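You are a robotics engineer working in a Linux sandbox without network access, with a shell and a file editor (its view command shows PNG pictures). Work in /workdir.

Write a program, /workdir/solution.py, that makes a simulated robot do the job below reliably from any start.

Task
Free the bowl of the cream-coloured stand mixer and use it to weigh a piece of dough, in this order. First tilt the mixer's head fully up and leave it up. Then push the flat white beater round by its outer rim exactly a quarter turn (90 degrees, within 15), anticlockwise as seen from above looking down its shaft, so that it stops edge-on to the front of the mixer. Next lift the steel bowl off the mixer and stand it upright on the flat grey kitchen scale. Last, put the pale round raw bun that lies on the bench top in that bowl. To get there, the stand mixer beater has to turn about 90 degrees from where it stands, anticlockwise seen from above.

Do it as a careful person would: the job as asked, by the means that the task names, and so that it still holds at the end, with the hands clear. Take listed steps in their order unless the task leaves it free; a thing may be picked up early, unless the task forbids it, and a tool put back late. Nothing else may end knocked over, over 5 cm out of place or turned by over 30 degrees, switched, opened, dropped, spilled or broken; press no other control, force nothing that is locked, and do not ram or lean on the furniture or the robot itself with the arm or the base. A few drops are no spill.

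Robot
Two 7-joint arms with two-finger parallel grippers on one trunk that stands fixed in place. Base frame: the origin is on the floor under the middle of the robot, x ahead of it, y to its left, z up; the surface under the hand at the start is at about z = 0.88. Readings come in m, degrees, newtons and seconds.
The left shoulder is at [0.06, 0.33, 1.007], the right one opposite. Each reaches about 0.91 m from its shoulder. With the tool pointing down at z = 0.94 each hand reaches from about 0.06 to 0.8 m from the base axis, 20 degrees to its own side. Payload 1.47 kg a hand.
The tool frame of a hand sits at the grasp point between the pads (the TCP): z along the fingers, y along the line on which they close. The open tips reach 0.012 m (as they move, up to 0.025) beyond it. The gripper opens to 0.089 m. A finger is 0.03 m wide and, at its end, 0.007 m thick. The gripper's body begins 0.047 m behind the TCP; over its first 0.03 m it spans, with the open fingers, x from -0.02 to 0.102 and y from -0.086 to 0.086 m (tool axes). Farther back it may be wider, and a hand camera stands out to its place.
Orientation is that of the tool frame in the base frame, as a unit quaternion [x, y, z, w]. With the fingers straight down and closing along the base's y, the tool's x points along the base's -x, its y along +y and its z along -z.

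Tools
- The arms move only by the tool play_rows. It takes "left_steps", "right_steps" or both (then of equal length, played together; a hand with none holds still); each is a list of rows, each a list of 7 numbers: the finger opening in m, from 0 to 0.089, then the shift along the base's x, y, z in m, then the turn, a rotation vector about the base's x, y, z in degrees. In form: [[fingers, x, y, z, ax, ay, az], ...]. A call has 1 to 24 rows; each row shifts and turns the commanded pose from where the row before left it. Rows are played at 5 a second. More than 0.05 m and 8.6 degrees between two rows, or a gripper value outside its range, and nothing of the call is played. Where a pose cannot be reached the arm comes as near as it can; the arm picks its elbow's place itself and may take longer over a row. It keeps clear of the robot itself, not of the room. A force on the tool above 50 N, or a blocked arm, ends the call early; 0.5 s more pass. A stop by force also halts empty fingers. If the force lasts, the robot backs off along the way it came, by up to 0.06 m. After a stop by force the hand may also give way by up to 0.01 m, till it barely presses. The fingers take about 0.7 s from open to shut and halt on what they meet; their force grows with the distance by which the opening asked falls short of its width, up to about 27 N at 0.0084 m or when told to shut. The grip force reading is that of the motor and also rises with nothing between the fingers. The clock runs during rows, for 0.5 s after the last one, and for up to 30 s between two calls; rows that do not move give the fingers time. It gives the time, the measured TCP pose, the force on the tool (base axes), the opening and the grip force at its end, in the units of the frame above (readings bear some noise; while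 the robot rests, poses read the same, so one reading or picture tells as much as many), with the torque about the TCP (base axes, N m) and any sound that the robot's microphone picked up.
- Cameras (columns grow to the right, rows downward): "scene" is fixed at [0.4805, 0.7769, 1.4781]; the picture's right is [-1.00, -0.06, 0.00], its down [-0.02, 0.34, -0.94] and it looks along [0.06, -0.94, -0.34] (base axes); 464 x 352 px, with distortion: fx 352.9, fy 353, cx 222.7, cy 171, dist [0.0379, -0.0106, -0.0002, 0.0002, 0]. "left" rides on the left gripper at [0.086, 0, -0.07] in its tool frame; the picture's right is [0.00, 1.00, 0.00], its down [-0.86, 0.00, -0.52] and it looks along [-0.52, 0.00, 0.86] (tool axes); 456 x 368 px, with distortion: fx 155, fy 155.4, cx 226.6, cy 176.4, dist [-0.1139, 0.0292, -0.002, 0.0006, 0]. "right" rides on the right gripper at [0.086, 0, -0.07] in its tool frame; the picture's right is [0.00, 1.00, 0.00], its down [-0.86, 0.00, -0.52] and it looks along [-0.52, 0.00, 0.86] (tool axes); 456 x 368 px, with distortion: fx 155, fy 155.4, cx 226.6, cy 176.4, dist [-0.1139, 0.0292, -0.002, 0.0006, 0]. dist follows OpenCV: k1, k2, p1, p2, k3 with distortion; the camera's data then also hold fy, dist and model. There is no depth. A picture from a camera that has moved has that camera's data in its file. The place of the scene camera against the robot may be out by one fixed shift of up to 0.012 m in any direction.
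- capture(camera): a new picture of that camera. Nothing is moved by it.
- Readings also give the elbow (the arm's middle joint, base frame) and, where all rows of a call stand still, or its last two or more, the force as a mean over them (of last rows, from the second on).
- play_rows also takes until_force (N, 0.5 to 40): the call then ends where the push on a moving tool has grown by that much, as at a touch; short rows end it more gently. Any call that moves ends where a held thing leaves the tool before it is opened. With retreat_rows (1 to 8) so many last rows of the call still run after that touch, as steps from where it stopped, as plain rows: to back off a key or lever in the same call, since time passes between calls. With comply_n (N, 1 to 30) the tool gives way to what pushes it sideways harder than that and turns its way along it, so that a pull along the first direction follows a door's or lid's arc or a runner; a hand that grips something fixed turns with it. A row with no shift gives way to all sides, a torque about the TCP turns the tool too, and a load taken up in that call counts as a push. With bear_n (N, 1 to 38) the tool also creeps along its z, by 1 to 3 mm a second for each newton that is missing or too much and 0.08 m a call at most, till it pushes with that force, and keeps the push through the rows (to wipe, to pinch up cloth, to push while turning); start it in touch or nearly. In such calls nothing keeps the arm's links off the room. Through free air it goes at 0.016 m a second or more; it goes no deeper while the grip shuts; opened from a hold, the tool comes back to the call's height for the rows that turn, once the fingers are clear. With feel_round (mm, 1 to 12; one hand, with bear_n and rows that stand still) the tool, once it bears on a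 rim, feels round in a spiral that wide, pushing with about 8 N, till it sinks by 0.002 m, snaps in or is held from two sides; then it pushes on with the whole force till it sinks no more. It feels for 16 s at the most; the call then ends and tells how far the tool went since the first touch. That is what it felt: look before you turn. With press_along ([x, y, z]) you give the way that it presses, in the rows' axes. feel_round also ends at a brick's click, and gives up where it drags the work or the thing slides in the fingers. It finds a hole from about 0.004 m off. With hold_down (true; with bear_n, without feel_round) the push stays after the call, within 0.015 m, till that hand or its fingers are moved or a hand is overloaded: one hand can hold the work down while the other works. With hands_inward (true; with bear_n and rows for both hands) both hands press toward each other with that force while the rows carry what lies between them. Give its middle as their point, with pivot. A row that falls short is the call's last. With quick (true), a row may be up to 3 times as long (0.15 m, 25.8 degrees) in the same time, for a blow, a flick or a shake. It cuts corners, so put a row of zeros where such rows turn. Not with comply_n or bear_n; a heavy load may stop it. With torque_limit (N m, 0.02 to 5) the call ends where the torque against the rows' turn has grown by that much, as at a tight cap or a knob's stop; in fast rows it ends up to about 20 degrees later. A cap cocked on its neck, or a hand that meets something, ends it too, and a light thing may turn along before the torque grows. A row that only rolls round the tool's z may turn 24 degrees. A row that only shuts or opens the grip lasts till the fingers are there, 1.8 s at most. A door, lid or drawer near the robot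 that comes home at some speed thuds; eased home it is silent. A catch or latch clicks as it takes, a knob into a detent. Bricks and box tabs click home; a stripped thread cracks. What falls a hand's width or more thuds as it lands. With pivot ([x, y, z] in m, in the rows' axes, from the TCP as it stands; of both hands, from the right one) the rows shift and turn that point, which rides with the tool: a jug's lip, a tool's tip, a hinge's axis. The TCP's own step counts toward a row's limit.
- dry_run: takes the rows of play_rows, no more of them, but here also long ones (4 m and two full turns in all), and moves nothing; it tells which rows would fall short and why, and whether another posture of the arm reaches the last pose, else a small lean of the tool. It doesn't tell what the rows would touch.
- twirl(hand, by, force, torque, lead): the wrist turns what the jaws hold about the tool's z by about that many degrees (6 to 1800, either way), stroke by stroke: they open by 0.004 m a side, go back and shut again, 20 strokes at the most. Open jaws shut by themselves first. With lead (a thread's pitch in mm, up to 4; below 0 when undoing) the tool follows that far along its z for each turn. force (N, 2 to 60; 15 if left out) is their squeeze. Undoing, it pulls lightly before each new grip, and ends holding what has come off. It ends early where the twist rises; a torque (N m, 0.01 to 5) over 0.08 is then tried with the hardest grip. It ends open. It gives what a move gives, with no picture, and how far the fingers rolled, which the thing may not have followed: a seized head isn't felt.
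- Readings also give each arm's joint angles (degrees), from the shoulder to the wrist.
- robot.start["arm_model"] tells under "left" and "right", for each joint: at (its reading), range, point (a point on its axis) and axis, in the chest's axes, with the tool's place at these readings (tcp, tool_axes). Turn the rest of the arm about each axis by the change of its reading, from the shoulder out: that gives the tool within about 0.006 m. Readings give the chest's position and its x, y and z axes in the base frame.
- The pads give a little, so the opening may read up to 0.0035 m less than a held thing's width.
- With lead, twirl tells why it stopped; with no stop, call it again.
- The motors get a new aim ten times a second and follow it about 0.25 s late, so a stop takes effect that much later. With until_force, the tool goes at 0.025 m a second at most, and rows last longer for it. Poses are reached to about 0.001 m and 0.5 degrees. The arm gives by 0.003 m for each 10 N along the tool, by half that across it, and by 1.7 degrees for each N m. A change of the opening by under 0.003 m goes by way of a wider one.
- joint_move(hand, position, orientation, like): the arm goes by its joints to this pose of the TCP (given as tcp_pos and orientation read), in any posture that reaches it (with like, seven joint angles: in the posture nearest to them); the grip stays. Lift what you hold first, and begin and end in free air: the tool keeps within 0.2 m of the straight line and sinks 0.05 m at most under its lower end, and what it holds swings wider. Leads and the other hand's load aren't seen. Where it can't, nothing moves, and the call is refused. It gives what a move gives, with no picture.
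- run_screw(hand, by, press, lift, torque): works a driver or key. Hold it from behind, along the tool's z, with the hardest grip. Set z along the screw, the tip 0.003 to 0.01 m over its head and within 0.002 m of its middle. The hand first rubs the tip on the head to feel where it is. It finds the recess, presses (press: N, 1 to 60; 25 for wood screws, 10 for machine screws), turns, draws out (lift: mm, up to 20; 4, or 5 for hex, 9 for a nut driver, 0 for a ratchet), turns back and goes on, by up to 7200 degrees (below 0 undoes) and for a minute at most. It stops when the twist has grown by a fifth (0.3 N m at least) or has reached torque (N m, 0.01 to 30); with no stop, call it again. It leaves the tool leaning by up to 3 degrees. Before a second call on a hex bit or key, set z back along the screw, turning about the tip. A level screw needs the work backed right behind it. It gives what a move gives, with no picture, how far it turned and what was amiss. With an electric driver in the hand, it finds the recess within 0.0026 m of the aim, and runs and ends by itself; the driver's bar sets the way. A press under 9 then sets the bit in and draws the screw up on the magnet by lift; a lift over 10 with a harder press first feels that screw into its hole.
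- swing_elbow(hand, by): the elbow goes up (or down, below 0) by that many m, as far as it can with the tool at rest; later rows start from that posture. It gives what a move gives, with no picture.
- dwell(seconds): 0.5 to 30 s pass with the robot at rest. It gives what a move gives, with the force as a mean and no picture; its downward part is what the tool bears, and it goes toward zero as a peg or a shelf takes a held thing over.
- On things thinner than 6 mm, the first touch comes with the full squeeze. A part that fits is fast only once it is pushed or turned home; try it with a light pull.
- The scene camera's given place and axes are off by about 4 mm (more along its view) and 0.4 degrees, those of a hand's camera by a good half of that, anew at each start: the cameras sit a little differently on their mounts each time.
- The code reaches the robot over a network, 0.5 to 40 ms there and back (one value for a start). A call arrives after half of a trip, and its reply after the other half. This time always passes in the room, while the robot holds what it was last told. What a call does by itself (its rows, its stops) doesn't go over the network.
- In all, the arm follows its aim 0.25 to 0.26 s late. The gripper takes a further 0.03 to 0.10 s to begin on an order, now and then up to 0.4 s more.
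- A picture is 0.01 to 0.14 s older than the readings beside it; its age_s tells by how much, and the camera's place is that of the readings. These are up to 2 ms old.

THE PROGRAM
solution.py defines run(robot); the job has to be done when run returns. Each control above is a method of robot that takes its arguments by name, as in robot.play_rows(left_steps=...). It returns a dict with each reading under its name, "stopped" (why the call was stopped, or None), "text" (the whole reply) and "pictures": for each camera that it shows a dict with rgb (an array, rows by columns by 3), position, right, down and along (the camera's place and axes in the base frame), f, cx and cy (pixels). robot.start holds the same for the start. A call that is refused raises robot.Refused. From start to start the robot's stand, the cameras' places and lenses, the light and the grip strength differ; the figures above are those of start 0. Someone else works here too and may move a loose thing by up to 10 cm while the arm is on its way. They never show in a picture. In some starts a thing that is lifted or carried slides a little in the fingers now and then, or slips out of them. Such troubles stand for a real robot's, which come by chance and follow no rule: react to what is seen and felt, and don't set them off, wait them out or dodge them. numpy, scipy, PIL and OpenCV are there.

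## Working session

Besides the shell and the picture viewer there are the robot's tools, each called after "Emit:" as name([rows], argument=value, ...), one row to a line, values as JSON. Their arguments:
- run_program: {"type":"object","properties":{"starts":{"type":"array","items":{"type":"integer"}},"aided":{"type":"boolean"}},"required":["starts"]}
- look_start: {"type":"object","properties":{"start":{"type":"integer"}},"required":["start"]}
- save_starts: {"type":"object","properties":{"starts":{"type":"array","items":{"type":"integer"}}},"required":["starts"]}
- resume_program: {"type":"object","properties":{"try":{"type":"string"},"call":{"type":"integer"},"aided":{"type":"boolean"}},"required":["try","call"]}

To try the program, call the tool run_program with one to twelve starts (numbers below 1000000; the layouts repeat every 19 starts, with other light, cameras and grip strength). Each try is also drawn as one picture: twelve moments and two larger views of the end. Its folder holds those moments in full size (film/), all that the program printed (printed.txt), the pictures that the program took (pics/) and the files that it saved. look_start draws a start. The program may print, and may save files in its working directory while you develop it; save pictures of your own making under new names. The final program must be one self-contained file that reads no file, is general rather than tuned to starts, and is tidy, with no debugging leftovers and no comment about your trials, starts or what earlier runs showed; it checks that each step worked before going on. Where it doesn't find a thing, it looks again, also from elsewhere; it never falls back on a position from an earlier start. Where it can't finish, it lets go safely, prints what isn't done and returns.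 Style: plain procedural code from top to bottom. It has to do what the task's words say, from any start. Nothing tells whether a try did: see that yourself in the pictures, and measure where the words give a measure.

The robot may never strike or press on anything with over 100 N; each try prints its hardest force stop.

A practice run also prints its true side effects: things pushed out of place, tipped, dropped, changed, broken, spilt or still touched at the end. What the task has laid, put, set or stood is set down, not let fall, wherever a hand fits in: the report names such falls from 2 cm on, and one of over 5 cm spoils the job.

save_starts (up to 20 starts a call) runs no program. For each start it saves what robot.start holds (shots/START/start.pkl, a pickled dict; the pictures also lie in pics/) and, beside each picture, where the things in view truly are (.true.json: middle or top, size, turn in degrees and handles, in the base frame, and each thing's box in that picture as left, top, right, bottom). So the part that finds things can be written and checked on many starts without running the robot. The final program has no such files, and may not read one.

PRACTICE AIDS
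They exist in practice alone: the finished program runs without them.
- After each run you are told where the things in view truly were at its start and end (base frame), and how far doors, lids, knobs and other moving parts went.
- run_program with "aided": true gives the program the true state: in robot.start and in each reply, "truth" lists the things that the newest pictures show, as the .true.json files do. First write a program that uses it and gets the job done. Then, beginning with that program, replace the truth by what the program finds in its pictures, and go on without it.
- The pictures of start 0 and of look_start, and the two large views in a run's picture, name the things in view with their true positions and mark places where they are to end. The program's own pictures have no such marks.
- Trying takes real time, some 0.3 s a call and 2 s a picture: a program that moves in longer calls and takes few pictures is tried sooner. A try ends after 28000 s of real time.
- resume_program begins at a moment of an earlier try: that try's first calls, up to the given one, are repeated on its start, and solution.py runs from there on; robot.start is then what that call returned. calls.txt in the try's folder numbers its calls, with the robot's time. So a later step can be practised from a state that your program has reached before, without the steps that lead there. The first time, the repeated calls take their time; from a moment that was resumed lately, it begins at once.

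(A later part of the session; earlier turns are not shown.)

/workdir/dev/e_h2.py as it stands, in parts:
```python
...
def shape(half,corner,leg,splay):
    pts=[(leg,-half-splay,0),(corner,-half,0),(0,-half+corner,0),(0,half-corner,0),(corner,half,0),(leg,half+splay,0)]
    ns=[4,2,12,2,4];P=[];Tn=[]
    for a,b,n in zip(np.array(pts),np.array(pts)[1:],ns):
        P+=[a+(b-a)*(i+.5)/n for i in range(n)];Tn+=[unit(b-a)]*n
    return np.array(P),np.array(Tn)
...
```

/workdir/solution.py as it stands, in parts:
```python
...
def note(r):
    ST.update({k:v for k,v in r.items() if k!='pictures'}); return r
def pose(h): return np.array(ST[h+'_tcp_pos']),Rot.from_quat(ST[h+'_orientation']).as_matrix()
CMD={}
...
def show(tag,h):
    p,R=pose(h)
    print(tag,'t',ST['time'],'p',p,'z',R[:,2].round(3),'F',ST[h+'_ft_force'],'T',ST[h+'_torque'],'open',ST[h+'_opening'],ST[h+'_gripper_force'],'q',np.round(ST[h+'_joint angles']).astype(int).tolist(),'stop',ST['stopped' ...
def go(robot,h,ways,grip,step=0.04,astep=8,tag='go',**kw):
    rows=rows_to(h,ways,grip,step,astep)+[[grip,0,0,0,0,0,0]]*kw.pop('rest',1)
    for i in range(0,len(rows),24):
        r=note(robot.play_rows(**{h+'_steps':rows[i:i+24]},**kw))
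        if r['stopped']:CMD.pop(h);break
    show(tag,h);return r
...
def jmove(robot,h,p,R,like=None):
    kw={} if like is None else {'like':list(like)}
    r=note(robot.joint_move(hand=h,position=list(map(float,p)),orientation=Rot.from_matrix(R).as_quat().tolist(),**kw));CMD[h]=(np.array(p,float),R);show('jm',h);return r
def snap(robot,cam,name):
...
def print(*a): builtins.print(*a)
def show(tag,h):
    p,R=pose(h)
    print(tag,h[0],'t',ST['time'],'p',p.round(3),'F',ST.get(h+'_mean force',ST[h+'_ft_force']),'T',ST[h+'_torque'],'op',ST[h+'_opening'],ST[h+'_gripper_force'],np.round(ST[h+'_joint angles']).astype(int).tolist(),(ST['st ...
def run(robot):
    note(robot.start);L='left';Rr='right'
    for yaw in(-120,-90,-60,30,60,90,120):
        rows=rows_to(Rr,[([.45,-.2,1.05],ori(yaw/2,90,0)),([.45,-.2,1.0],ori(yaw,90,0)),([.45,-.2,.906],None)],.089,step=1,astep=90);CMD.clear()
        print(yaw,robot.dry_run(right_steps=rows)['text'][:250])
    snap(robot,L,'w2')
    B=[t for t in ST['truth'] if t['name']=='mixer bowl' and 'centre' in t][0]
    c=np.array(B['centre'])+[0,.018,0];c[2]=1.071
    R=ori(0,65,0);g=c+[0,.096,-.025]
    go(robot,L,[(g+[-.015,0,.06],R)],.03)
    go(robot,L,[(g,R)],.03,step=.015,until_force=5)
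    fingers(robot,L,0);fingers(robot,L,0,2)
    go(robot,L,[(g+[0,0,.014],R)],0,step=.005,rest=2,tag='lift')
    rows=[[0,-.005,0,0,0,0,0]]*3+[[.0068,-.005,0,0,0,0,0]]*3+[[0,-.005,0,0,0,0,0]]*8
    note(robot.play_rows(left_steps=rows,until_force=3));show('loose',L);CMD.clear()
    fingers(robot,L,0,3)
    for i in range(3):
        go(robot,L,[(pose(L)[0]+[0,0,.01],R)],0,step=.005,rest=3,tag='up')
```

```bash
cd /workdir/dev; cat > final.py <<'EOF'
"""Tilt the mixer's head up, turn its beater, stand its bowl on the scale and put the bun in it.

Things are found by fitting small wire models to the pictures of the hand cameras.
Lengths are in metres, angles in degrees and forces in newtons, all in the base frame.
"""
import itertools

import cv2
import numpy as np
from scipy.spatial.transform import Rotation

X, Y, Z = np.eye(3)
OPEN = 0.089
CAMERA_ON_TOOL = np.array([0.086, 0, -0.07])
ROUGH_BENCH_HEIGHT = 0.88

# The mixer, measured from the hinge of its head: x runs backward, y to the left.
HINGE_HEIGHT = 0.232
HANDLE = np.array([-0.301, 0, 0.056])
BEATER_TOP = np.array([-0.205, 0, -0.044])
BOWL_SEAT = np.array([-0.205, 0, -0.192])
BASE_MIDDLE, BASE_HALF_SIZE = np.array([-0.135, 0, -0.192]), np.array([0.18, 0.11])
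FULL_TILT = 50
HANDLE_RADIUS, BEATER_RADIUS = 0.0055, 0.0045

BOWL_RADIUS, BOWL_HEIGHT, BOWL_FLOOR, FOOT_RADIUS, BOWL_WEIGHT = 0.1, 0.151, 0.006, 0.05, 5.9
SCALE_HALF_SIZE, SCALE_HEIGHT, PAN_OFFSET = np.array([0.109, 0.084]), 0.018, 0.018
BUN_RADIUS, BUN_HALF_HEIGHT, BUN_GRIP = 0.036, 0.0245, 0.054

readings = {}
carried = {}


# ---------------------------------------------------------------- geometry

def unit(vectors):
    return vectors / (np.linalg.norm(vectors, axis=-1, keepdims=True) + 1e-12)


def turn(axis, degrees):
    """Rotation matrix about an axis; an array of angles gives an array of matrices."""
    return Rotation.from_rotvec(np.multiply.outer(np.radians(degrees), axis)).as_matrix()


def tool_axes(yaw, pitch, roll=0):
    """Pitch 0 points the fingers ahead and 90 down. Roll -90 puts the camera on their right."""
    return turn(Z, yaw) @ turn(Y, 90 + pitch) @ turn(Z, roll)


def level_distance(a, b):
    return np.linalg.norm((a - b)[..., :2], axis=-1)


def head_axes(mixer, tilt):
    return turn(Z, mixer['yaw']) @ turn(Y, tilt)


def on_mixer(mixer, point, tilt=0):
    return mixer['hinge'] + head_axes(mixer, tilt) @ point


def bench_height(mixer):
    return mixer['hinge'][2] - HINGE_HEIGHT


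def pan_middle(scale):
    return scale['top'] + turn(Z, scale['yaw']) @ X * PAN_OFFSET


def ground_under(foot, mixer, scale):
    """Height of the surface that would bear the bowl's foot there, or None across an edge."""
    for top, yaw, half_size in ((on_mixer(mixer, BASE_MIDDLE), mixer['yaw'], BASE_HALF_SIZE),
                                (scale['top'], scale['yaw'], SCALE_HALF_SIZE)):
        corner_radius = 0.03
        beyond = np.abs((foot - top) @ turn(Z, yaw))[:2] - half_size + corner_radius
        outside = np.linalg.norm(np.maximum(beyond, 0)) - corner_radius
        if outside < -0.025:
            return top[2]
        if outside < FOOT_RADIUS + 0.005:
            return None
    return bench_height(mixer)


# ---------------------------------------------------------------- motion

def note(reply):
    readings.update(reply)
    return reply


def pose(hand):
    return np.array(readings[hand + '_tcp_pos']), Rotation.from_quat(readings[hand + '_orientation']).as_matrix()


def opening(hand):
    return readings[hand + '_opening']


def mean_force(robot, hand):
    return np.array(note(robot.dwell(seconds=0.5))[hand + '_ft_force'])


def rows_through(start, poses, grip, step):
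    rows = []
    for (position, axes), (next_position, next_axes) in itertools.pairwise([start, *poses]):
        shift = next_position - position
        spin = Rotation.from_matrix(next_axes @ axes.T).as_rotvec(degrees=True)
        count = int(max(np.linalg.norm(shift) / step, np.linalg.norm(spin) / 8)) + 1
        rows += [[grip, *(shift / count).tolist(), *(spin / count).tolist()]] * count
    return rows


def move(robot, hand, poses, grip, step=0.04, touch=None, start=None):
    """Lead the hand through (position, axes) poses. False if a touch or a lost load ended the move."""
    rows = rows_through(start or pose(hand), poses, grip, step) + [[grip, 0, 0, 0, 0, 0, 0]]
    options = {'until_force': touch} if touch else {}
    for first in range(0, len(rows), 24):
        reply = note(robot.play_rows(**{hand + '_steps': rows[first:first + 24]}, **options))
        if 'out of reach' in reply['text']:
            raise RuntimeError(f'the {hand} hand cannot reach where it has to go')
        if reply['stopped']:
            if not touch and 'left the tool' not in reply['stopped']:
                raise RuntimeError(f'the {hand} hand met something on its way')
            return False
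    return True


def shift(robot, hand, by, grip, **options):
    position, axes = pose(hand)
    return move(robot, hand, [(position + by, axes)], grip, **options)


def in_reach(robot, hand, poses):
    rows = rows_through(pose(hand), poses, OPEN, 0.05)
    return len(rows) <= 24 and 'fall short' not in robot.dry_run(**{hand + '_steps': rows})['text']


def set_fingers(robot, hand, grip):
    note(robot.play_rows(**{hand + '_steps': [[grip, 0, 0, 0, 0, 0, 0]] * 4}))


def ready_left_arm(robot):
    """Take the posture from which the left arm reaches both the head and the bowl."""
    note(robot.joint_move(hand='left', position=[0.46, 0.25, 1.22], like=[95, -50, -45, 110, -55, 90, -125],
                          orientation=Rotation.from_matrix(tool_axes(0, 65)).as_quat().tolist()))


# ---------------------------------------------------------------- pictures

def project(view, points):
    seen = (points - view['position']) @ np.array([view['right'], view['down'], view['along']]).T
    depth = np.maximum(seen[..., 2], 1e-3)
    x, y = seen[..., 0] / depth, seen[..., 1] / depth
    r2 = np.minimum(x * x + y * y, 5)
    k1, k2, p1, p2, k3 = view['dist']
    radial = 1 + r2 * (k1 + r2 * (k2 + r2 * k3))
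    column = view['f'] * (x * radial + 2 * p1 * x * y + p2 * (r2 + 2 * x * x)) + view['cx']
    row = view['fy'] * (y * radial + p1 * (r2 + 2 * y * y) + 2 * p2 * x * y) + view['cy']
    return np.where(seen[..., 2] > 0.02, column, -99).astype(np.float32), row.astype(np.float32)


def look(robot, hand):
    """A hand camera's data with its picture in log colour, blank where the gripper is in the way."""
    view = dict(note(robot.capture(camera=hand))['pictures'][hand])
    position, axes = pose(hand)
    hidden = np.zeros(view['rgb'].shape[:2], np.uint8)
    hidden[int(view['cy'] + 0.66 * view['f']):] = 1
    for side in (-1, 1):
        finger = np.array([(x, side * (opening(hand) / 2 + y), z) for x in (-0.017, 0.017)
                           for y, z in ((-0.002, 0.025), (0.012, 0.025), (0.04, -0.047), (-0.002, -0.047))])
        corners = np.stack(project(view, position + finger @ axes.T), -1).astype(np.int32)
        cv2.fillConvexPoly(hidden, cv2.convexHull(corners), 1)
    view['image'] = np.log(cv2.GaussianBlur(view['rgb'].astype(np.float32), (0, 0), 0.7) + 12)
    view['image'][hidden > 0] = np.nan
    return view


def look_from(robot, hand, camera, axes, grip=OPEN):
    move(robot, hand, [(camera - axes @ CAMERA_ON_TOOL, axes)], grip)
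    return look(robot, hand)


def colour(view, points):
    return cv2.remap(view['image'], *project(view, points), cv2.INTER_LINEAR, borderValue=(np.nan,) * 3)


# ---------------------------------------------------------------- wire models

def wire(spacing, *lines):
    """Evenly spaced points, with their tangents, along polylines."""
    points, tangents = [], []
    for line in lines:
        for a, b in itertools.pairwise(np.array(line, float)):
            count = max(1, round(np.linalg.norm(b - a) / spacing))
            points += [a + (b - a) * (i + 0.5) / count for i in range(count)]
            tangents += [unit(b - a)] * count
    return np.array(points), np.array(tangents)


def box_outline(x, y, half_x, half_y, bevel):
    a, b = half_x - bevel, half_y - bevel
    half = [(half_x, -b), (half_x, b), (a, half_y), (-a, half_y)]
    return [(x + i, y + j, 0) for i, j in half + [(-i, -j) for i, j in half] + half[:1]]


def placed(model, origins, rotations):
    points, tangents = model
    return origins[:, None] + points @ rotations.swapaxes(-1, -2), tangents @ rotations.swapaxes(-1, -2)


CIRCLE = turn(Z, np.arange(0, 360, 6)) @ X
RIM_MODEL = BOWL_RADIUS * CIRCLE, np.cross(Z, CIRCLE)
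HANDLE_MODEL = wire(0.004, *[[(0.026, side * 0.033, 0), (0.008, side * 0.033, 0), (0, side * 0.025, 0), (0, 0, 0)]
                             for side in (-1, 1)])
BEATER_MODEL = wire(0.008, [(0, 0, -0.025), (0, 0, -0.118)],
                    *[[(0, side * r, -depth) for r, depth in ((0, 0.018), (0.045, 0.022), (0.054, 0.036),
                                                              (0.05, 0.086), (0.045, 0.093), (0, 0.124))]
                      for side in (-1, 1)])
SCALE_MODEL = wire(0.016, box_outline(0, 0, *SCALE_HALF_SIZE, 0.012))
PANEL_MODEL = wire(0.01, box_outline(-0.086, 0, 0.012, 0.03, 0.002), box_outline(-0.086, -0.055, 0.009, 0.009, 0.005))


def tube_score(views, points, tangents, radius, sign):
    """How well the wires run along tubes brighter (sign 1) or darker (-1) than both their sides."""
    scores = []
    for view in views:
        across = radius * unit(np.cross(tangents, points - view['position']))
        a, b, c, d = (sign * colour(view, points + k * across).mean(-1) for k in (-1.6, -0.45, 0.45, 1.6))
        scores.append(np.nan_to_num(np.tanh(b + c - 2 * np.maximum(a, d))).mean(-1))
    return np.mean(scores, 0)


def edge_score(views, points, tangents, rough):
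    """How well the wires run along edges: colour changes across them and not along them."""
    scores = []
    for view in views:
        sight = points - view['position']
        reach = (3 if rough else 1.2) * (sight @ view['along'])[..., None] / view['f']
        across = unit(np.cross(tangents, sight))
        change, ripple = (((colour(view, points + reach * way) - colour(view, points - reach * way)) ** 2).mean(-1)
                          for way in (across, np.cross(unit(sight), across)))
        scores.append(np.nan_to_num((change - ripple) / (change + ripple + 0.015)).mean(-1))
    return np.mean(scores, 0)


def bun_score(view, middles, rough):
    """How much brighter than its surroundings the outline of a bun at each middle is filled."""
    squash = np.array([1, 1, BUN_HALF_HEIGHT / BUN_RADIUS])
    sight = (middles - view['position']) / squash
    first = unit(np.cross(sight, view['down']))[:, None]
    second = np.cross(unit(sight)[:, None], first)
    widening = 1 / np.sqrt(1 - np.minimum(BUN_RADIUS ** 2 / (sight ** 2).sum(-1), 0.5))[:, None, None]
    outline = (CIRCLE[::2, :1] * first + CIRCLE[::2, 1:2] * second) * squash * BUN_RADIUS * widening
    margin = 0.3 if rough else 0.1
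    core, inner, outer = (colour(view, middles[:, None] + k * outline).mean(-1) for k in (0.4, 1 - margin, 1 + margin))
    return np.nan_to_num(np.tanh(2 * (np.minimum(core, inner) - outer))).mean(-1)


def search(score, middle, spread, step):
    """Best (score, parameters) within middle +- spread: a rough grid, then its peaks refined."""
    step = np.array(step, float)
    counts = np.floor(np.array(spread) / step + 1e-6)
    grid = middle + step * np.stack(np.meshgrid(*[np.arange(-n, n + 1) for n in counts]), -1).reshape(-1, len(step))
    rough = np.concatenate([score(grid[i:i + 2000], True) for i in range(0, len(grid), 2000)])
    neighbours = step * np.array(list(itertools.product(*[(0, -1, 1) if s else (0,) for s in spread])))
    peaks = []
    for _ in range(5):
        best = grid[rough.argmax()]
        rough[(np.abs(grid - best) < 2.5 * step).all(1)] = -np.inf
        size = 0.5
        while size > 0.03:
            values = score(best + size * neighbours, False)
            best = best + size * neighbours[values.argmax()]
            if values.max() <= values[0] + 1e-6:
                size /= 2
        peaks.append((values.max(), best))
    return max(peaks, key=lambda peak: peak[0])


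def fit_handle(views, middle, spread):
    """Fit x, y, z and yaw of the handle of the lowered head."""
    def score(guess, rough):
        return tube_score(views, *placed(HANDLE_MODEL, guess[:, :3], turn(Z, guess[:, 3])), HANDLE_RADIUS, -1)
    return search(score, middle, spread, (0.008, 0.008, 0.005, 6))


def fit_head(views, mixer, spread):
    """Fit x, y and z of the hinge, the tilt of the head and the angle of the beater."""
    def score(guess, rough):
        head = head_axes(mixer, guess[:, 3])
        handle = placed(HANDLE_MODEL, guess[:, :3] + head @ HANDLE, head)
        beater = placed(BEATER_MODEL, guess[:, :3] + head @ BEATER_TOP, head @ turn(Z, guess[:, 4]))
        return (tube_score(views, *handle, HANDLE_RADIUS, -1) + tube_score(views, *beater, BEATER_RADIUS, 1)) / 2
    return search(score, [*mixer['hinge'], FULL_TILT / 2, 45], (spread, spread, 0, FULL_TILT / 2 + 1, 90),
                  (0.008, 0.008, 0.005, 1.25, 15))


def fit_rim(views, middle, spread, lean):
    """Fit x, y and z of the middle of the bowl's rim, and its lean about x and y."""
    def score(guess, rough):
        return edge_score(views, *placed(RIM_MODEL, guess[:, :3], turn(X, guess[:, 3]) @ turn(Y, guess[:, 4])), rough)
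    return search(score, [*middle, 0, 0], (*spread, lean, lean), (0.01, 0.01, 0.01, 10, 10))


def fit_scale(views, middle, spread):
    """Fit x, y, z and yaw of the scale's top, by its outline and by its display and button."""
    def score(guess, rough):
        parts = (placed(model, guess[:, :3], turn(Z, guess[:, 3])) for model in (SCALE_MODEL, PANEL_MODEL))
        return sum(edge_score(views, *part, rough) for part in parts) / 2
    return search(score, middle, spread, (0.01, 0.01, 0.01, 8))


def fit_bun(view, middle, spread):
    return search(lambda guess, rough: bun_score(view, guess, rough), middle, spread, (0.008, 0.008, 0.008))


# ---------------------------------------------------------------- the head

def find_mixer(robot):
    """Survey the bench for the black handle on the mixer's head, then measure it from close by."""
    survey = [look_from(robot, 'left', np.array([0.35, 0.22, 1.24]), tool_axes(0, 45))]
    for camera in ((0.41, 0.12, 1.28), (0.39, 0.2, 1.22), (0.43, 0.07, 1.33)):
        survey.append(look_from(robot, 'left', np.array(camera), tool_axes(12, 15, -90)))
        score, found = fit_handle(survey[-2:], (0.7, 0.16, ROUGH_BENCH_HEIGHT + HINGE_HEIGHT + HANDLE[2], 0),
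                                  (0.18, 0.24, 0.02, 0))
        if score < 0.3:
            continue
        views = [look_from(robot, 'left', found[:3] + offset, tool_axes(12, pitch, -90), 0.06)
                 for offset, pitch in (((-0.18, -0.04, 0.08), 15), ((-0.18, -0.05, -0.04), 5), ((-0.15, -0.12, 0.02), 5))]
        score, found = fit_handle(views, found, (0.032, 0.016, 0.01, 24))
        if score > 0.45:
            return {'hinge': found[:3] - turn(Z, found[3]) @ HANDLE, 'yaw': found[3], 'tilt': 0}
    raise RuntimeError('the mixer was not found')


def measure_head(robot, mixer):
    """Update the mixer's place, the tilt of its head and the angle of its beater."""
    views = []
    for spread, offsets in ((0.016, ((-0.2, -0.09, -0.02), (-0.2, -0.06, 0.06))),
                            (0.04, ((-0.24, -0.11, 0.04), (-0.22, -0.04, 0.11)))):
        beater = on_mixer(mixer, BEATER_TOP - 0.07 * Z, FULL_TILT)
        views += [look_from(robot, 'left', beater + head_axes(mixer, 0) @ offset, tool_axes(mixer['yaw'] + 10, 10, -90), 0.06)
                  for offset in offsets]
        score, found = fit_head(views, mixer, spread)
        if score > 0.25:
            mixer.update(hinge=found[:3], tilt=found[3], beater=(found[4] + 45) % 180 - 45)
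            return
    raise RuntimeError("the mixer's head could not be made out")


def handle_grasp(mixer, tilt, slack=0):
    """The round handle rolls between the pads, so the hand need not turn with the head."""
    axes = head_axes(mixer, -0.36 * tilt) @ tool_axes(12, 5, -90)
    return on_mixer(mixer, HANDLE, tilt) - 0.013 * axes[:, 2] + slack, axes


def swing_head(robot, mixer):
    """Lead the held handle up its arc, giving way to forces across it. True once the stop is felt."""
    tilt, slack = mixer['tilt'], np.zeros(3)
    aim = handle_grasp(mixer, tilt)
    while tilt < FULL_TILT + 4 and opening('left') > 0.006:
        force = mean_force(robot, 'left')
        way = unit(head_axes(mixer, tilt) @ np.cross(Y, HANDLE))
        near_top = tilt >= FULL_TILT - 3
        if force @ way < (-9 if near_top else -14):
            move(robot, 'left', [handle_grasp(mixer, tilt - 0.2, slack)], 0, start=aim)
            return near_top
        slack = slack + 0.00015 * (force - (force @ way) * way)
        tilts = [tilt + 0.4] if near_top else np.linspace(tilt, min(tilt + 8, FULL_TILT - 3), 5)[1:]
        arc = [handle_grasp(mixer, t, slack) for t in tilts]
        if not move(robot, 'left', arc, 0, start=aim):
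            break
        tilt, aim = tilts[-1], arc[-1]
    return False


def raise_head(robot):
    mixer = find_mixer(robot)
    for _ in range(3):
        position, axes = handle_grasp(mixer, mixer['tilt'])
        move(robot, 'left', [(position - 0.06 * axes[:, 2], axes)], 0.04)
        held = move(robot, 'left', [(position, axes)], 0.04, step=0.02, touch=6)
        if held:
            set_fingers(robot, 'left', 0)
            held = 0.007 < opening('left') < 0.017
        at_stop = held and swing_head(robot, mixer)
        set_fingers(robot, 'left', 0.025)
        shift(robot, 'left', -0.06 * pose('left')[1][:, 2], 0.025, step=0.02)
        if not held and mixer['tilt'] < 3:
            mixer = find_mixer(robot)
            continue
        measure_head(robot, mixer)
        if at_stop and mixer['tilt'] > FULL_TILT - 3:
            return mixer
    raise RuntimeError('the head would not go up and stay there')


# ---------------------------------------------------------------- the beater

def rim_push(mixer, angle, sense):
    """Pose of the shut fingers behind the beater's outer rim, for a turn in that sense (1 or -1)."""
    cos, sin = np.cos(np.radians(angle)), np.sin(np.radians(angle))
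    rim = on_mixer(mixer, BEATER_TOP + (-0.05 * sin, 0.05 * cos, -0.088), mixer['tilt'])
    behind = head_axes(mixer, 0) @ (0, 0.012 + 0.0075 * max(sin, 0), -0.026 * cos)
    axes = tool_axes(mixer['yaw'] + 4, 0, -90)
    return rim + sense * behind - 0.01 * axes[:, 2], axes


def turn_beater(robot, mixer):
    goal = 90 + mixer['beater'] / 2
    for _ in range(4):
        sense = np.sign(goal - mixer['beater'])
        angles = np.arange(mixer['beater'] - 12 * sense, goal, 4 * sense).tolist()[:-1] + [goal - sense]
        path = [rim_push(mixer, angle, sense) for angle in angles]
        position, axes = path[0]
        move(robot, 'left', [(position - 0.07 * axes[:, 2], axes)], 0)
        if move(robot, 'left', path[:1], 0, step=0.015, touch=5):
            move(robot, 'left', path[1:], 0, step=0.01, touch=8)
            shift(robot, 'left', 0.015 * sense * head_axes(mixer, 0) @ Y, 0, step=0.01)
        shift(robot, 'left', -0.09 * axes[:, 2], 0, step=0.02)
        measure_head(robot, mixer)
        if mixer['tilt'] < FULL_TILT - 3:
            raise RuntimeError('the head has come down again')
        if abs(mixer['beater'] - goal) < 7:
            break
    if abs(mixer['beater'] - goal) > 13:
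        raise RuntimeError('the beater would not stop edge-on')
    move(robot, 'left', [(np.array([0.46, 0.27, 1.26]), tool_axes(10, 10, -90))], 0.04)
    ready_left_arm(robot)


# ---------------------------------------------------------------- the bowl

def find_scale(robot, mixer, last=None):
    """Find the scale with the right camera, near where it was last seen or anywhere in front."""
    height = bench_height(mixer) + SCALE_HEIGHT
    middle = np.array([*last['top'], last['yaw']] if last else [0.48, 0, height, 0])
    spread = (0.12, 0.12, 0, 24) if last else (0.18, 0.25, 0, 40)
    for offset in ((-0.11, -0.24, 0.32), (-0.17, -0.2, 0.34), (-0.05, -0.3, 0.3)):
        view = look_from(robot, 'right', middle[:3] + offset, tool_axes(0, 90))
        score, found = fit_scale([view], middle, spread)
        if score > 0.4:
            return {'top': found[:3], 'yaw': found[3]}
    raise RuntimeError('the scale was not found')


def find_bowl(robot, near):
    """Return the middle of the bowl's rim and its lean about x and y."""
    views = []
    for spread, lean, offsets in (((0.12, 0.12, 0.02), 0.1, ((-0.23, 0.03, 0.16), (-0.19, 0.1, 0.12))),
                                  ((0.08, 0.08, 0.04), 30, ((-0.21, 0.13, 0.17),)),
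                                  ((0.22, 0.22, 0.04), 0.1, ((-0.27, 0.08, 0.22),))):
        for offset in offsets:
            camera = np.maximum(near + offset, (0.3, 0.06, 0))
            views.append(look_from(robot, 'left', camera, tool_axes(0, 65), 0.04))
        score, found = fit_rim(views[-2:], near, spread, lean)
        if score > 0.5:
            return found[:3], found[3:]
    raise RuntimeError('the bowl was not found')


def grasp_bowl(robot, rim, lean):
    """Pinch the left side of the rim. True if the wall is between the pads."""
    position = rim + turn(X, lean[0]) @ turn(Y, lean[1]) @ (0, BOWL_RADIUS - 0.004, -0.025)
    axes = tool_axes(0, 65)
    move(robot, 'left', [(position + (-0.015, 0, 0.06), axes)], 0.04)
    if not move(robot, 'left', [(position, axes)], 0.04, step=0.015, touch=4):
        return False
    set_fingers(robot, 'left', 0)
    return 0.004 < opening('left') < 0.014


def load(robot):
    return -mean_force(robot, 'left')[2]


def take_weight(robot):
    """Rise until the bowl hangs free, and a little more. False if the fingers do not bear it."""
    for _ in range(8):
        if not shift(robot, 'left', 0.006 * Z, 0, step=0.004) or opening('left') < 0.003:
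            break
        if load(robot) > BOWL_WEIGHT - 0.8:
            return shift(robot, 'left', 0.008 * Z, 0, step=0.005)
    return False


def next_foot_place(foot, mixer, scale):
    """The bowl goes forward off the mixer's base, then to the scale's height, then over its pan."""
    pan, forward = pan_middle(scale), -head_axes(mixer, 0) @ X
    past_base = (foot - on_mixer(mixer, BASE_MIDDLE)) @ forward - BASE_HALF_SIZE[0] - FOOT_RADIUS
    if foot[2] > pan[2] + 0.01 and past_base < 0.008:
        return foot + (0.012 - past_base) * forward
    if abs(foot[2] - pan[2]) > 0.005:
        return np.array([foot[0], foot[1], pan[2]])
    return pan


def carry_bowl(robot, foot, mixer, scale):
    """Carry the bowl low toward the pan. After a slip, stop at the first place where it can stand."""
    if not take_weight(robot):
        return scale
    hold = pose('left')[0] - foot
    slipped = False
    for _ in range(20):
        if level_distance(foot, pan_middle(scale)) < 0.16:
            scale = find_scale(robot, mixer, scale)
        way = next_foot_place(foot, mixer, scale) - foot
        length = np.linalg.norm(way)
        if length < 0.004:
            break
        free = shift(robot, 'left', unit(way) * min(length, 0.025 if slipped else 0.09), 0, step=0.012, touch=3.5)
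        free = free and load(robot) > BOWL_WEIGHT - 1.2
        foot = pose('left')[0] - hold
        slipped = slipped or not free
        if slipped and ground_under(foot, mixer, scale) is not None:
            break
        if not free:
            if not take_weight(robot):
                break
            hold = pose('left')[0] - foot
    return scale


def set_bowl_down(robot):
    """Lower the hand until the bowl stands by itself, open the fingers and rise clear of the rim."""
    for _ in range(8):
        weight = load(robot)
        if weight < 0.5 or opening('left') < 0.003:
            break
        shift(robot, 'left', -0.04 * Z, 0, step=0.002, touch=weight + 2)
    set_fingers(robot, 'left', 0.04)
    carried.pop('left', None)
    shift(robot, 'left', np.array([-0.02, 0, 0.07]), 0.04, step=0.02)


def move_bowl(robot, mixer):
    """Stand the bowl on the scale and return the middle of its rim there."""
    rim, scale = on_mixer(mixer, BOWL_SEAT) + BOWL_HEIGHT * Z, None
    for _ in range(7):
        scale = find_scale(robot, mixer, scale)
        rim, lean = find_bowl(robot, rim)
        foot = rim - BOWL_HEIGHT * Z
        if level_distance(foot, pan_middle(scale)) < 0.022 and np.abs(lean).max() < 6:
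            move(robot, 'left', [(np.array([0.35, 0.33, 1.23]), tool_axes(0, 65))], 0.04)
            return rim
        foot[2] = ground_under(foot, mixer, scale) or foot[2]
        if grasp_bowl(robot, rim, lean):
            carried['left'] = 'bowl'
            scale = carry_bowl(robot, foot, mixer, scale)
            set_bowl_down(robot)
            rim = pose('left')[0] + (0.02, -BOWL_RADIUS, -0.045)
        else:
            set_fingers(robot, 'left', 0.04)
            shift(robot, 'left', np.array([-0.02, 0, 0.06]), 0.04, step=0.02)
    raise RuntimeError('the bowl could not be brought to stand on the scale')


# ---------------------------------------------------------------- the bun

def bun_place_in(rim):
    return rim + (BOWL_FLOOR + BUN_HALF_HEIGHT - BOWL_HEIGHT) * Z


def look_into_bowl(robot, rim, grip):
    """Return the middle of the rim as seen from above, and the bun's middle if it lies inside."""
    for offset in ((-0.07, -0.04, 0.19), (-0.1, -0.09, 0.22), (-0.12, 0, 0.22)):
        view = look_from(robot, 'right', rim + offset, tool_axes(-10, 90), grip)
        score, found = fit_rim([view], rim, (0.12, 0.12, 0), 0)
        if score > 0.4:
            score, bun = fit_bun(view, bun_place_in(found[:3]), (0.024, 0.024, 0))
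            return found[:3], bun if score > 0.3 else None
    raise RuntimeError('the bowl was not found on the scale')


def find_bun(robot, bench):
    for x, y in ((0.35, -0.24), (0.45, -0.36), (0.45, -0.12), (0.38, 0.04)):
        view = look_from(robot, 'right', np.array([x, y, bench + 0.35]), tool_axes(0, 90))
        score, bun = fit_bun(view, (0.53, y, bench + BUN_HALF_HEIGHT), (0.24, 0.3, 0))
        if score > 0.75:
            return bun
    raise RuntimeError('the bun was not found')


def bun_grasp_axes(robot, bun, rim, refused):
    """The upright grasp that keeps the hand farthest from the bowl, turned away from refused ones."""
    footprint = np.array([(x, y, 0) for x, half_y in ((-0.045, 0), (-0.02, 0.08), (0.02, 0.08), (0.102, 0.03))
                          for y in (-half_y, half_y)])
    choices = [tool_axes(yaw, 90) for yaw in range(-120, 76, 15)]
    choices.sort(key=lambda axes: -min(level_distance(bun + footprint @ axes.T, rim).min(), 0.18) - 0.001 * axes[1, 1])
    above = np.array([bun[0], bun[1], rim[2] + 0.06])
    for axes in choices:
        if all(abs(axes[:, 1] @ other[:, 1]) < 0.9 for other in refused):
            if in_reach(robot, 'right', [(above, axes), (bun, axes)]):
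                return axes
    raise RuntimeError('the bun lies where the hand cannot get round it')


def holds_bun(robot):
    """The pale bun fills the dark gap between the pads, down to the fingers' roots."""
    view = look(robot, 'right')
    position, axes = pose('right')
    gap = np.array([[(0.015, y, z) for y in (-0.012, 0, 0.012) for z in (0.005, 0.015, 0.025)]])
    pads = np.array([[(0.015, side * (opening('right') / 2 + 0.005), z) for side in (-1, 1) for z in (-0.02, -0.01, 0)]])
    grey = view['rgb'].mean(-1).astype(np.float32)
    between, beside = (cv2.remap(grey, *project(view, position + points @ axes.T), cv2.INTER_LINEAR) for points in (gap, pads))
    return np.median(between) > max(2.5 * np.median(beside), 0.6 * np.percentile(grey, 90))


def pick_bun(robot, bench, rim):
    """Take the bun from the bench and lift it above the rim. True if it is in the fingers there."""
    refused = []
    for _ in range(5):
        bun = find_bun(robot, bench)
        axes = bun_grasp_axes(robot, bun, rim, refused)
        above = np.array([bun[0], bun[1], rim[2] + 0.06])
        move(robot, 'right', [(above, axes)], OPEN)
        for height in (0.08, 0.045):
            met = not move(robot, 'right', [(bun + height * Z, axes)], OPEN, step=0.02, touch=4)
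            score, seen = fit_bun(look(robot, 'right'), bun, (0.12, 0.12, 0))
            moved = score < 0.6 or level_distance(seen, bun) > 0.015
            if met or moved:
                break
            bun = seen
        if not (met or moved):
            met = not move(robot, 'right', [(bun + 0.003 * Z, axes)], OPEN, step=0.015, touch=4)
        if met:
            refused.append(axes)
        elif not moved:
            set_fingers(robot, 'right', BUN_GRIP)
            if shift(robot, 'right', 0.03 * Z, BUN_GRIP, step=0.015) and holds_bun(robot):
                carried['right'] = 'bun'
                if move(robot, 'right', [(above, axes)], BUN_GRIP, step=0.025) and holds_bun(robot):
                    return
                carried.pop('right')
        shift(robot, 'right', (above[2] - pose('right')[0][2]) * Z, OPEN, step=0.025)
    raise RuntimeError('the bun could not be picked up')


def lay_bun(robot, rim):
    """Lower the bun to the bowl's floor and let go. The hand leans so that its camera clears the wall."""
    upright, leaning = tool_axes(-35, 95), tool_axes(-35, 105)
    floor = bun_place_in(rim) - 0.003 * unit(leaning[:, 0] * (1, 1, 0))
    above, inside = (np.array([floor[0], floor[1], rim[2] + height]) for height in (0.06, -0.03))
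    if move(robot, 'right', [(above, upright)], BUN_GRIP, step=0.025):
        move(robot, 'right', [(inside, leaning), (floor + 0.003 * Z, leaning)], BUN_GRIP, step=0.01, touch=3)
    if holds_bun(robot) and pose('right')[0][2] > floor[2] + 0.03:
        move(robot, 'right', [(above, upright)], BUN_GRIP, step=0.015)
        return
    set_fingers(robot, 'right', 0.077)
    carried.pop('right')
    way_out = [(inside, leaning)] if pose('right')[0][2] < inside[2] else []
    move(robot, 'right', way_out + [(above, upright)], 0.077, step=0.015)


def move_bun(robot, mixer, rim):
    for _ in range(4):
        if 'right' not in carried:
            pick_bun(robot, bench_height(mixer), rim)
        rim, _ = look_into_bowl(robot, rim, BUN_GRIP)
        if holds_bun(robot):
            lay_bun(robot, rim)
        else:
            carried.pop('right')
        if 'right' not in carried:
            rim, bun = look_into_bowl(robot, rim, OPEN)
            if bun is not None:
                move(robot, 'right', [(np.array([0.36, -0.3, 1.22]), tool_axes(0, 90))], OPEN)
                return
    raise RuntimeError('the bun could not be laid in the bowl')


# ---------------------------------------------------------------- the job

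def let_go(robot):
    """Set down whatever is carried, open the fingers and draw both hands back."""
    if 'left' in carried:
        set_bowl_down(robot)
    if 'right' in carried:
        shift(robot, 'right', (ROUGH_BENCH_HEIGHT + BUN_HALF_HEIGHT + 0.005 - pose('right')[0][2]) * Z, BUN_GRIP, touch=3)
    for hand in ('left', 'right'):
        position, axes = pose(hand)
        grip = min(opening(hand) + 0.022, OPEN)
        set_fingers(robot, hand, grip)
        back = [(position - 0.06 * axes[:, 2], axes)]
        if in_reach(robot, hand, back):
            move(robot, hand, back, grip, touch=5)


def run(robot):
    note(robot.start)
    carried.clear()
    to_do = ["tilt the mixer's head up", 'turn the beater', 'stand the bowl on the scale', 'put the bun in the bowl']
    try:
        ready_left_arm(robot)
        mixer = raise_head(robot)
        to_do.pop(0)
        turn_beater(robot, mixer)
        to_do.pop(0)
        rim = move_bowl(robot, mixer)
        to_do.pop(0)
        move_bun(robot, mixer, rim)
        print('Done: the head is up, the beater is edge-on, and the bun lies in the bowl on the scale.')
    except (RuntimeError, robot.Refused) as trouble:
        print(f'Stopped: {trouble}. Not done: {"; ".join(to_do)}.')
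        try:
            let_go(robot)
        except (RuntimeError, robot.Refused) as trouble:
            print(f'The hands could not be drawn fully clear: {trouble}.')
EOF
cat > trace.py <<'EOF'


# ======== development tracing (not part of the final program)
import sys, time, pickle, traceback
np.set_printoptions(precision=4, suppress=True, linewidth=200)
def log(*a):
    with open('log.txt', 'a') as f: print(*a, file=f)
TRUTH = {}
VIEWS = []
_note = note
def note(reply):
    _note(reply)
    for t in reply.get('truth') or []:
        if 'centre' in t:
            old = TRUTH.get(t['name'])
            if old and t['name'] not in ('mixer bowl', 'raw bun', 'stand mixer head', 'stand mixer beater') and np.linalg.norm(np.subtract(old['centre'], t['centre'])) > .003:
                log('   MOVED', t['name'], old['centre'], t['centre'], t.get('yaw'))
            TRUTH[t['name']] = t
    return reply
def state():
    g = lambda n, *k: [TRUTH.get(n, {}).get(x) for x in k]
    return '' if not TRUTH else f"| {g('stand mixer head','now')[0]} {g('stand mixer beater','now')[0]} {g('mixer bowl','centre','tilt','yaw')} {g('raw bun','centre')[0]}"
def caller():
    f = sys._getframe(2)
    while f.f_code.co_name in ('shift', 'look_from', 'load', 'w', '<listcomp>'): f = f.f_back
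    return f.f_code.co_name
def wrap_move(f):
    def w(robot, hand, *a, **k):
        try: r = f(robot, hand, *a, **k)
        except Exception:
            log('  EXC', readings['text'][-400:]); raise
        finally:
            log(' ', caller(), f.__name__, hand[0], 't', readings['time'], pose(hand)[0].round(3), 'F', readings[hand + '_ft_force'], 'op', opening(hand), readings[hand + '_gripper_force'],
                np.round(readings[hand + '_joint angles']).astype(int).tolist(), 'STOP ' + readings['stopped'][:70] if readings['stopped'] else '', state())
        return r
    return w
def wrap(f):
    def w(*a, **k):
        t = time.process_time(); r = f(*a, **k)
        log('*', caller(), f.__name__, '%.1fs' % (time.process_time() - t), np.round(r, 2) if isinstance(r, (float, np.ndarray)) else (round(float(r[0]), 2), r[1]) if f.__name__.startswith('fit') else r)
        return r
    return w
move, set_fingers = wrap_move(move), wrap_move(set_fingers)
for n in 'fit_handle fit_head fit_rim fit_scale fit_bun holds_bun mean_force swing_head take_weight grasp_bowl in_reach'.split(): globals()[n] = wrap(globals()[n])
_look = look
def look(robot, hand):
    v = _look(robot, hand)
    VIEWS.append(('%02d_%s' % (len(VIEWS), caller()), {k: x for k, x in v.items() if k != 'image'}, readings.get('truth'), (pose(hand), opening(hand))))
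    log('  look', VIEWS[-1][0])
    return v
_run = run
def run(robot):
    try: _run(robot)
    finally: pickle.dump(VIEWS, open('data.pk', 'wb'))
EOF
cat > mk2.sh <<'EOF'
#!/bin/sh
cd /workdir/dev; cat final.py "$@" > /workdir/solution.py
EOF
sh mk2.sh trace.py; python -c "
import sys;sys.path.insert(0,'/workdir');import solution"; rm -rf /workdir/__pycache__
```

```text
(no output)
```

Emit:
run_program(starts=[0,1,2], aided=true)

```text
start 0: the program ran to its end; ended at 205 s after 150 calls; force stops 0; side effects: none; picture: runs/018_start0/film.png
truly, at the start (base frame, m): stand mixer head middle [0.831, 0.14, 1.166], turned to -0.0 degrees (shut 0.0, open 50.0); stand mixer beater middle [0.75, 0.14, 1.011], turned to 0.0 degrees (shut 0.0, open 180.0); mixer bowl middle [0.75, 0.122, 0.996], turned -90.0 degrees; kitchen scale pan top [0.458, 0.01, 0.898], turned -90.0 degrees; raw bun middle [0.45, -0.2, 0.904]; microwave power dial middle [0.695, 0.392, 1.074], turned to 180.0 degrees (shut 0.0, open 180.0); tea towel middle [0.511, 0.51, 0.881], its own corners [[0.327, 0.649, 0.881], [0.325, 0.386, 0.881], [0.687, 0.377, 0.881], [0.69, 0.64, 0.881]], 100% lying open; kitchen scale tare button middle [0.354, -0.045, 0.899], slid to -0.0 (shut 0.0, open 0.002); kitchen cleaner bottle trigger middle [0.366, 0.758, 1.105], turned to -0.0 degrees (shut 0.0, open 20.0)
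truly, at the end (base frame, m): stand mixer head middle [0.916, 0.14, 1.242], turned to 49.9 degrees (shut 0.0, open 50.0); stand mixer beater middle [0.746, 0.14, 1.204], turned to 87.4 degrees (shut 0.0, open 180.0); mixer bowl middle [0.468, -0.006, 0.973], turned -87.0 degrees; raw bun middle [0.466, 0.019, 0.928]; microwave power dial middle [0.695, 0.392, 1.074], turned to 180.0 degrees (shut 0.0, open 180.0); kitchen scale tare button middle [0.354, -0.045, 0.899], slid to -0.0 (shut 0.0, open 0.002); tea towel middle [0.511, 0.51, 0.881], its own corners [[0.327, 0.649, 0.881], [0.325, 0.386, 0.881], [0.687, 0.377, 0.881], [0.69, 0.64, 0.881]], 100% lying open; microwave timer dial middle [0.695, 0.392, 0.977], turned to 0.0 degrees (shut 0.0, open 300.0)
truly, parts that move: stand mixer head turns from 0 (shut) to 50 (open) degrees: -0 at the start, -0 to 50 on the way, 49.9 at the end; stand mixer beater turns from 0 (shut) to 180 (open) degrees: 0 at the start, 0 to 87.4 on the way, 87.4 at the end; microwave power dial turns from 0 (shut) to 180 (open) degrees: 180 at the start, 180 to 180 on the way, 180 at the end; kitchen scale tare button slides from 0 (shut) to 2 (open) mm: -0 at the start, -0 to -0 on the way, -0 at the end; kitchen cleaner bottle trigger turns from 0 (shut) to 20 (open) degrees: -0 at the start, -0 to -0 on the way, -0 at the end; microwave timer dial turns from 0 (shut) to 300 (open) degrees: 0 at the start, 0 to 0 on the way, 0 at the end; stand mixer speed dial turns from 0 (shut) to 120 (open) degrees: 0 at the start, 0 to 0 on the way, 0 at the end; microwave door turns from 0 (shut) to 100 (open) degrees: 0 at the start, 0 to 0 on the way, 0 at the end
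Done: the head is up, the beater is edge-on, and the bun lies in the bowl on the scale.

start 1: the program ran to its end; ended at 96 s after 74 calls; force stops 0; side effects: none; picture: runs/018_start1/film.png
truly, at the start (base frame, m): stand mixer head middle [0.881, 0.14, 1.166], turned to -0.0 degrees (shut 0.0, open 50.0); stand mixer beater middle [0.8, 0.14, 1.011], turned to 0.0 degrees (shut 0.0, open 180.0); mixer bowl middle [0.8, 0.122, 0.996], turned -90.0 degrees; kitchen scale pan top [0.508, 0.01, 0.898], turned -90.0 degrees; raw bun middle [0.5, -0.2, 0.904]; kitchen scale tare button middle [0.404, -0.045, 0.899], slid to -0.0 (shut 0.0, open 0.002)
truly, at the end (base frame, m): stand mixer head middle [0.966, 0.14, 1.242], turned to 49.9 degrees (shut 0.0, open 50.0); stand mixer beater middle [0.796, 0.14, 1.204], turned to 81.4 degrees (shut 0.0, open 180.0); mixer bowl middle [0.8, 0.122, 0.996], turned -90.0 degrees; kitchen scale pan top [0.508, 0.01, 0.898], turned -90.0 degrees; raw bun middle [0.5, -0.2, 0.904]; mixer bowl top [0.8, 0.14, 0.926], turned -90.0 degrees; microwave power dial middle [0.745, 0.392, 1.074], turned to 180.0 degrees (shut 0.0, open 180.0); microwave timer dial middle [0.745, 0.392, 0.977], turned to 0.0 degrees (shut 0.0, open 300.0); kitchen scale middle [0.49, 0.01, 0.889], turned -90.0 degrees
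truly, parts that move: stand mixer head turns from 0 (shut) to 50 (open) degrees: -0 at the start, -0 to 50 on the way, 49.9 at the end; stand mixer beater turns from 0 (shut) to 180 (open) degrees: 0 at the start, 0 to 81.4 on the way, 81.4 at the end; kitchen scale tare button slides from 0 (shut) to 2 (open) mm: -0 at the start, -0 to -0 on the way, -0 at the end; microwave power dial turns from 0 (shut) to 180 (open) degrees: 180 at the start, 180 to 180 on the way, 180 at the end; microwave timer dial turns from 0 (shut) to 300 (open) degrees: 0 at the start, 0 to 0 on the way, 0 at the end; stand mixer speed dial turns from 0 (shut) to 120 (open) degrees: 0 at the start, 0 to 0 on the way, 0 at the end; microwave door turns from 0 (shut) to 100 (open) degrees: 0 at the start, 0 to 0 on the way, 0 at the end
Stopped: the head has come down again. Not done: turn the beater; stand the bowl on the scale; put the bun in the bowl.

start 2: the program ran to its end; ended at 206 s after 152 calls; force stops 0; side effects: none; picture: runs/018_start2/film.png
truly, at the start (base frame, m): stand mixer head middle [0.831, 0.19, 1.166], turned to -0.0 degrees (shut 0.0, open 50.0); stand mixer beater middle [0.75, 0.19, 1.011], turned to 0.0 degrees (shut 0.0, open 180.0); mixer bowl middle [0.75, 0.172, 0.996], turned -90.0 degrees; kitchen scale pan top [0.458, 0.06, 0.898], turned -90.0 degrees; raw bun middle [0.45, -0.15, 0.904]; microwave power dial middle [0.695, 0.442, 1.074], turned to 180.0 degrees (shut 0.0, open 180.0); kitchen scale middle [0.44, 0.06, 0.889], turned -90.0 degrees
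truly, at the end (base frame, m): stand mixer head middle [0.916, 0.19, 1.242], turned to 49.9 degrees (shut 0.0, open 50.0); stand mixer beater middle [0.746, 0.19, 1.204], turned to 85.7 degrees (shut 0.0, open 180.0); mixer bowl middle [0.465, 0.039, 0.973], turned -85.0 degrees; kitchen scale pan top [0.458, 0.06, 0.898], turned -90.0 degrees; raw bun middle [0.471, 0.029, 0.935]; mixer bowl top [0.464, 0.057, 0.904], turned -85.0 degrees; kitchen scale middle [0.44, 0.06, 0.889], turned -90.0 degrees; kitchen scale tare button middle [0.354, 0.005, 0.899], slid to -0.0 (shut 0.0, open 0.002); small baking tray middle [0.695, -0.13, 0.893], turned -92.0 degrees; stand mixer middle [0.82, 0.19, 0.992], turned -90.0 degrees; microwave power dial middle [0.695, 0.442, 1.074], turned to 180.0 degrees (shut 0.0, open 180.0)
truly, parts that move: stand mixer head turns from 0 (shut) to 50 (open) degrees: -0 at the start, -0 to 50 on the way, 49.9 at the end; stand mixer beater turns from 0 (shut) to 180 (open) degrees: 0 at the start, 0 to 85.7 on the way, 85.7 at the end; microwave power dial turns from 0 (shut) to 180 (open) degrees: 180 at the start, 180 to 180 on the way, 180 at the end; microwave timer dial turns from 0 (shut) to 300 (open) degrees: 0 at the start, 0 to 0 on the way, 0 at the end; kitchen scale tare button slides from 0 (shut) to 2 (open) mm: -0 at the start, -0 to -0 on the way, -0 at the end; stand mixer speed dial turns from 0 (shut) to 120 (open) degrees: 0 at the start, 0 to 0 on the way, 0 at the end; microwave door turns from 0 (shut) to 100 (open) degrees: 0 at the start, 0 to 0 on the way, 0 at the end; top steel cabinet drawer slides from 0 (shut) to 475 (open) mm: 0 at the start, 0 to 0 on the way, 0 at the end
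Stopped: the right hand cannot reach where it has to go. Not done: put the bun in the bowl.
```

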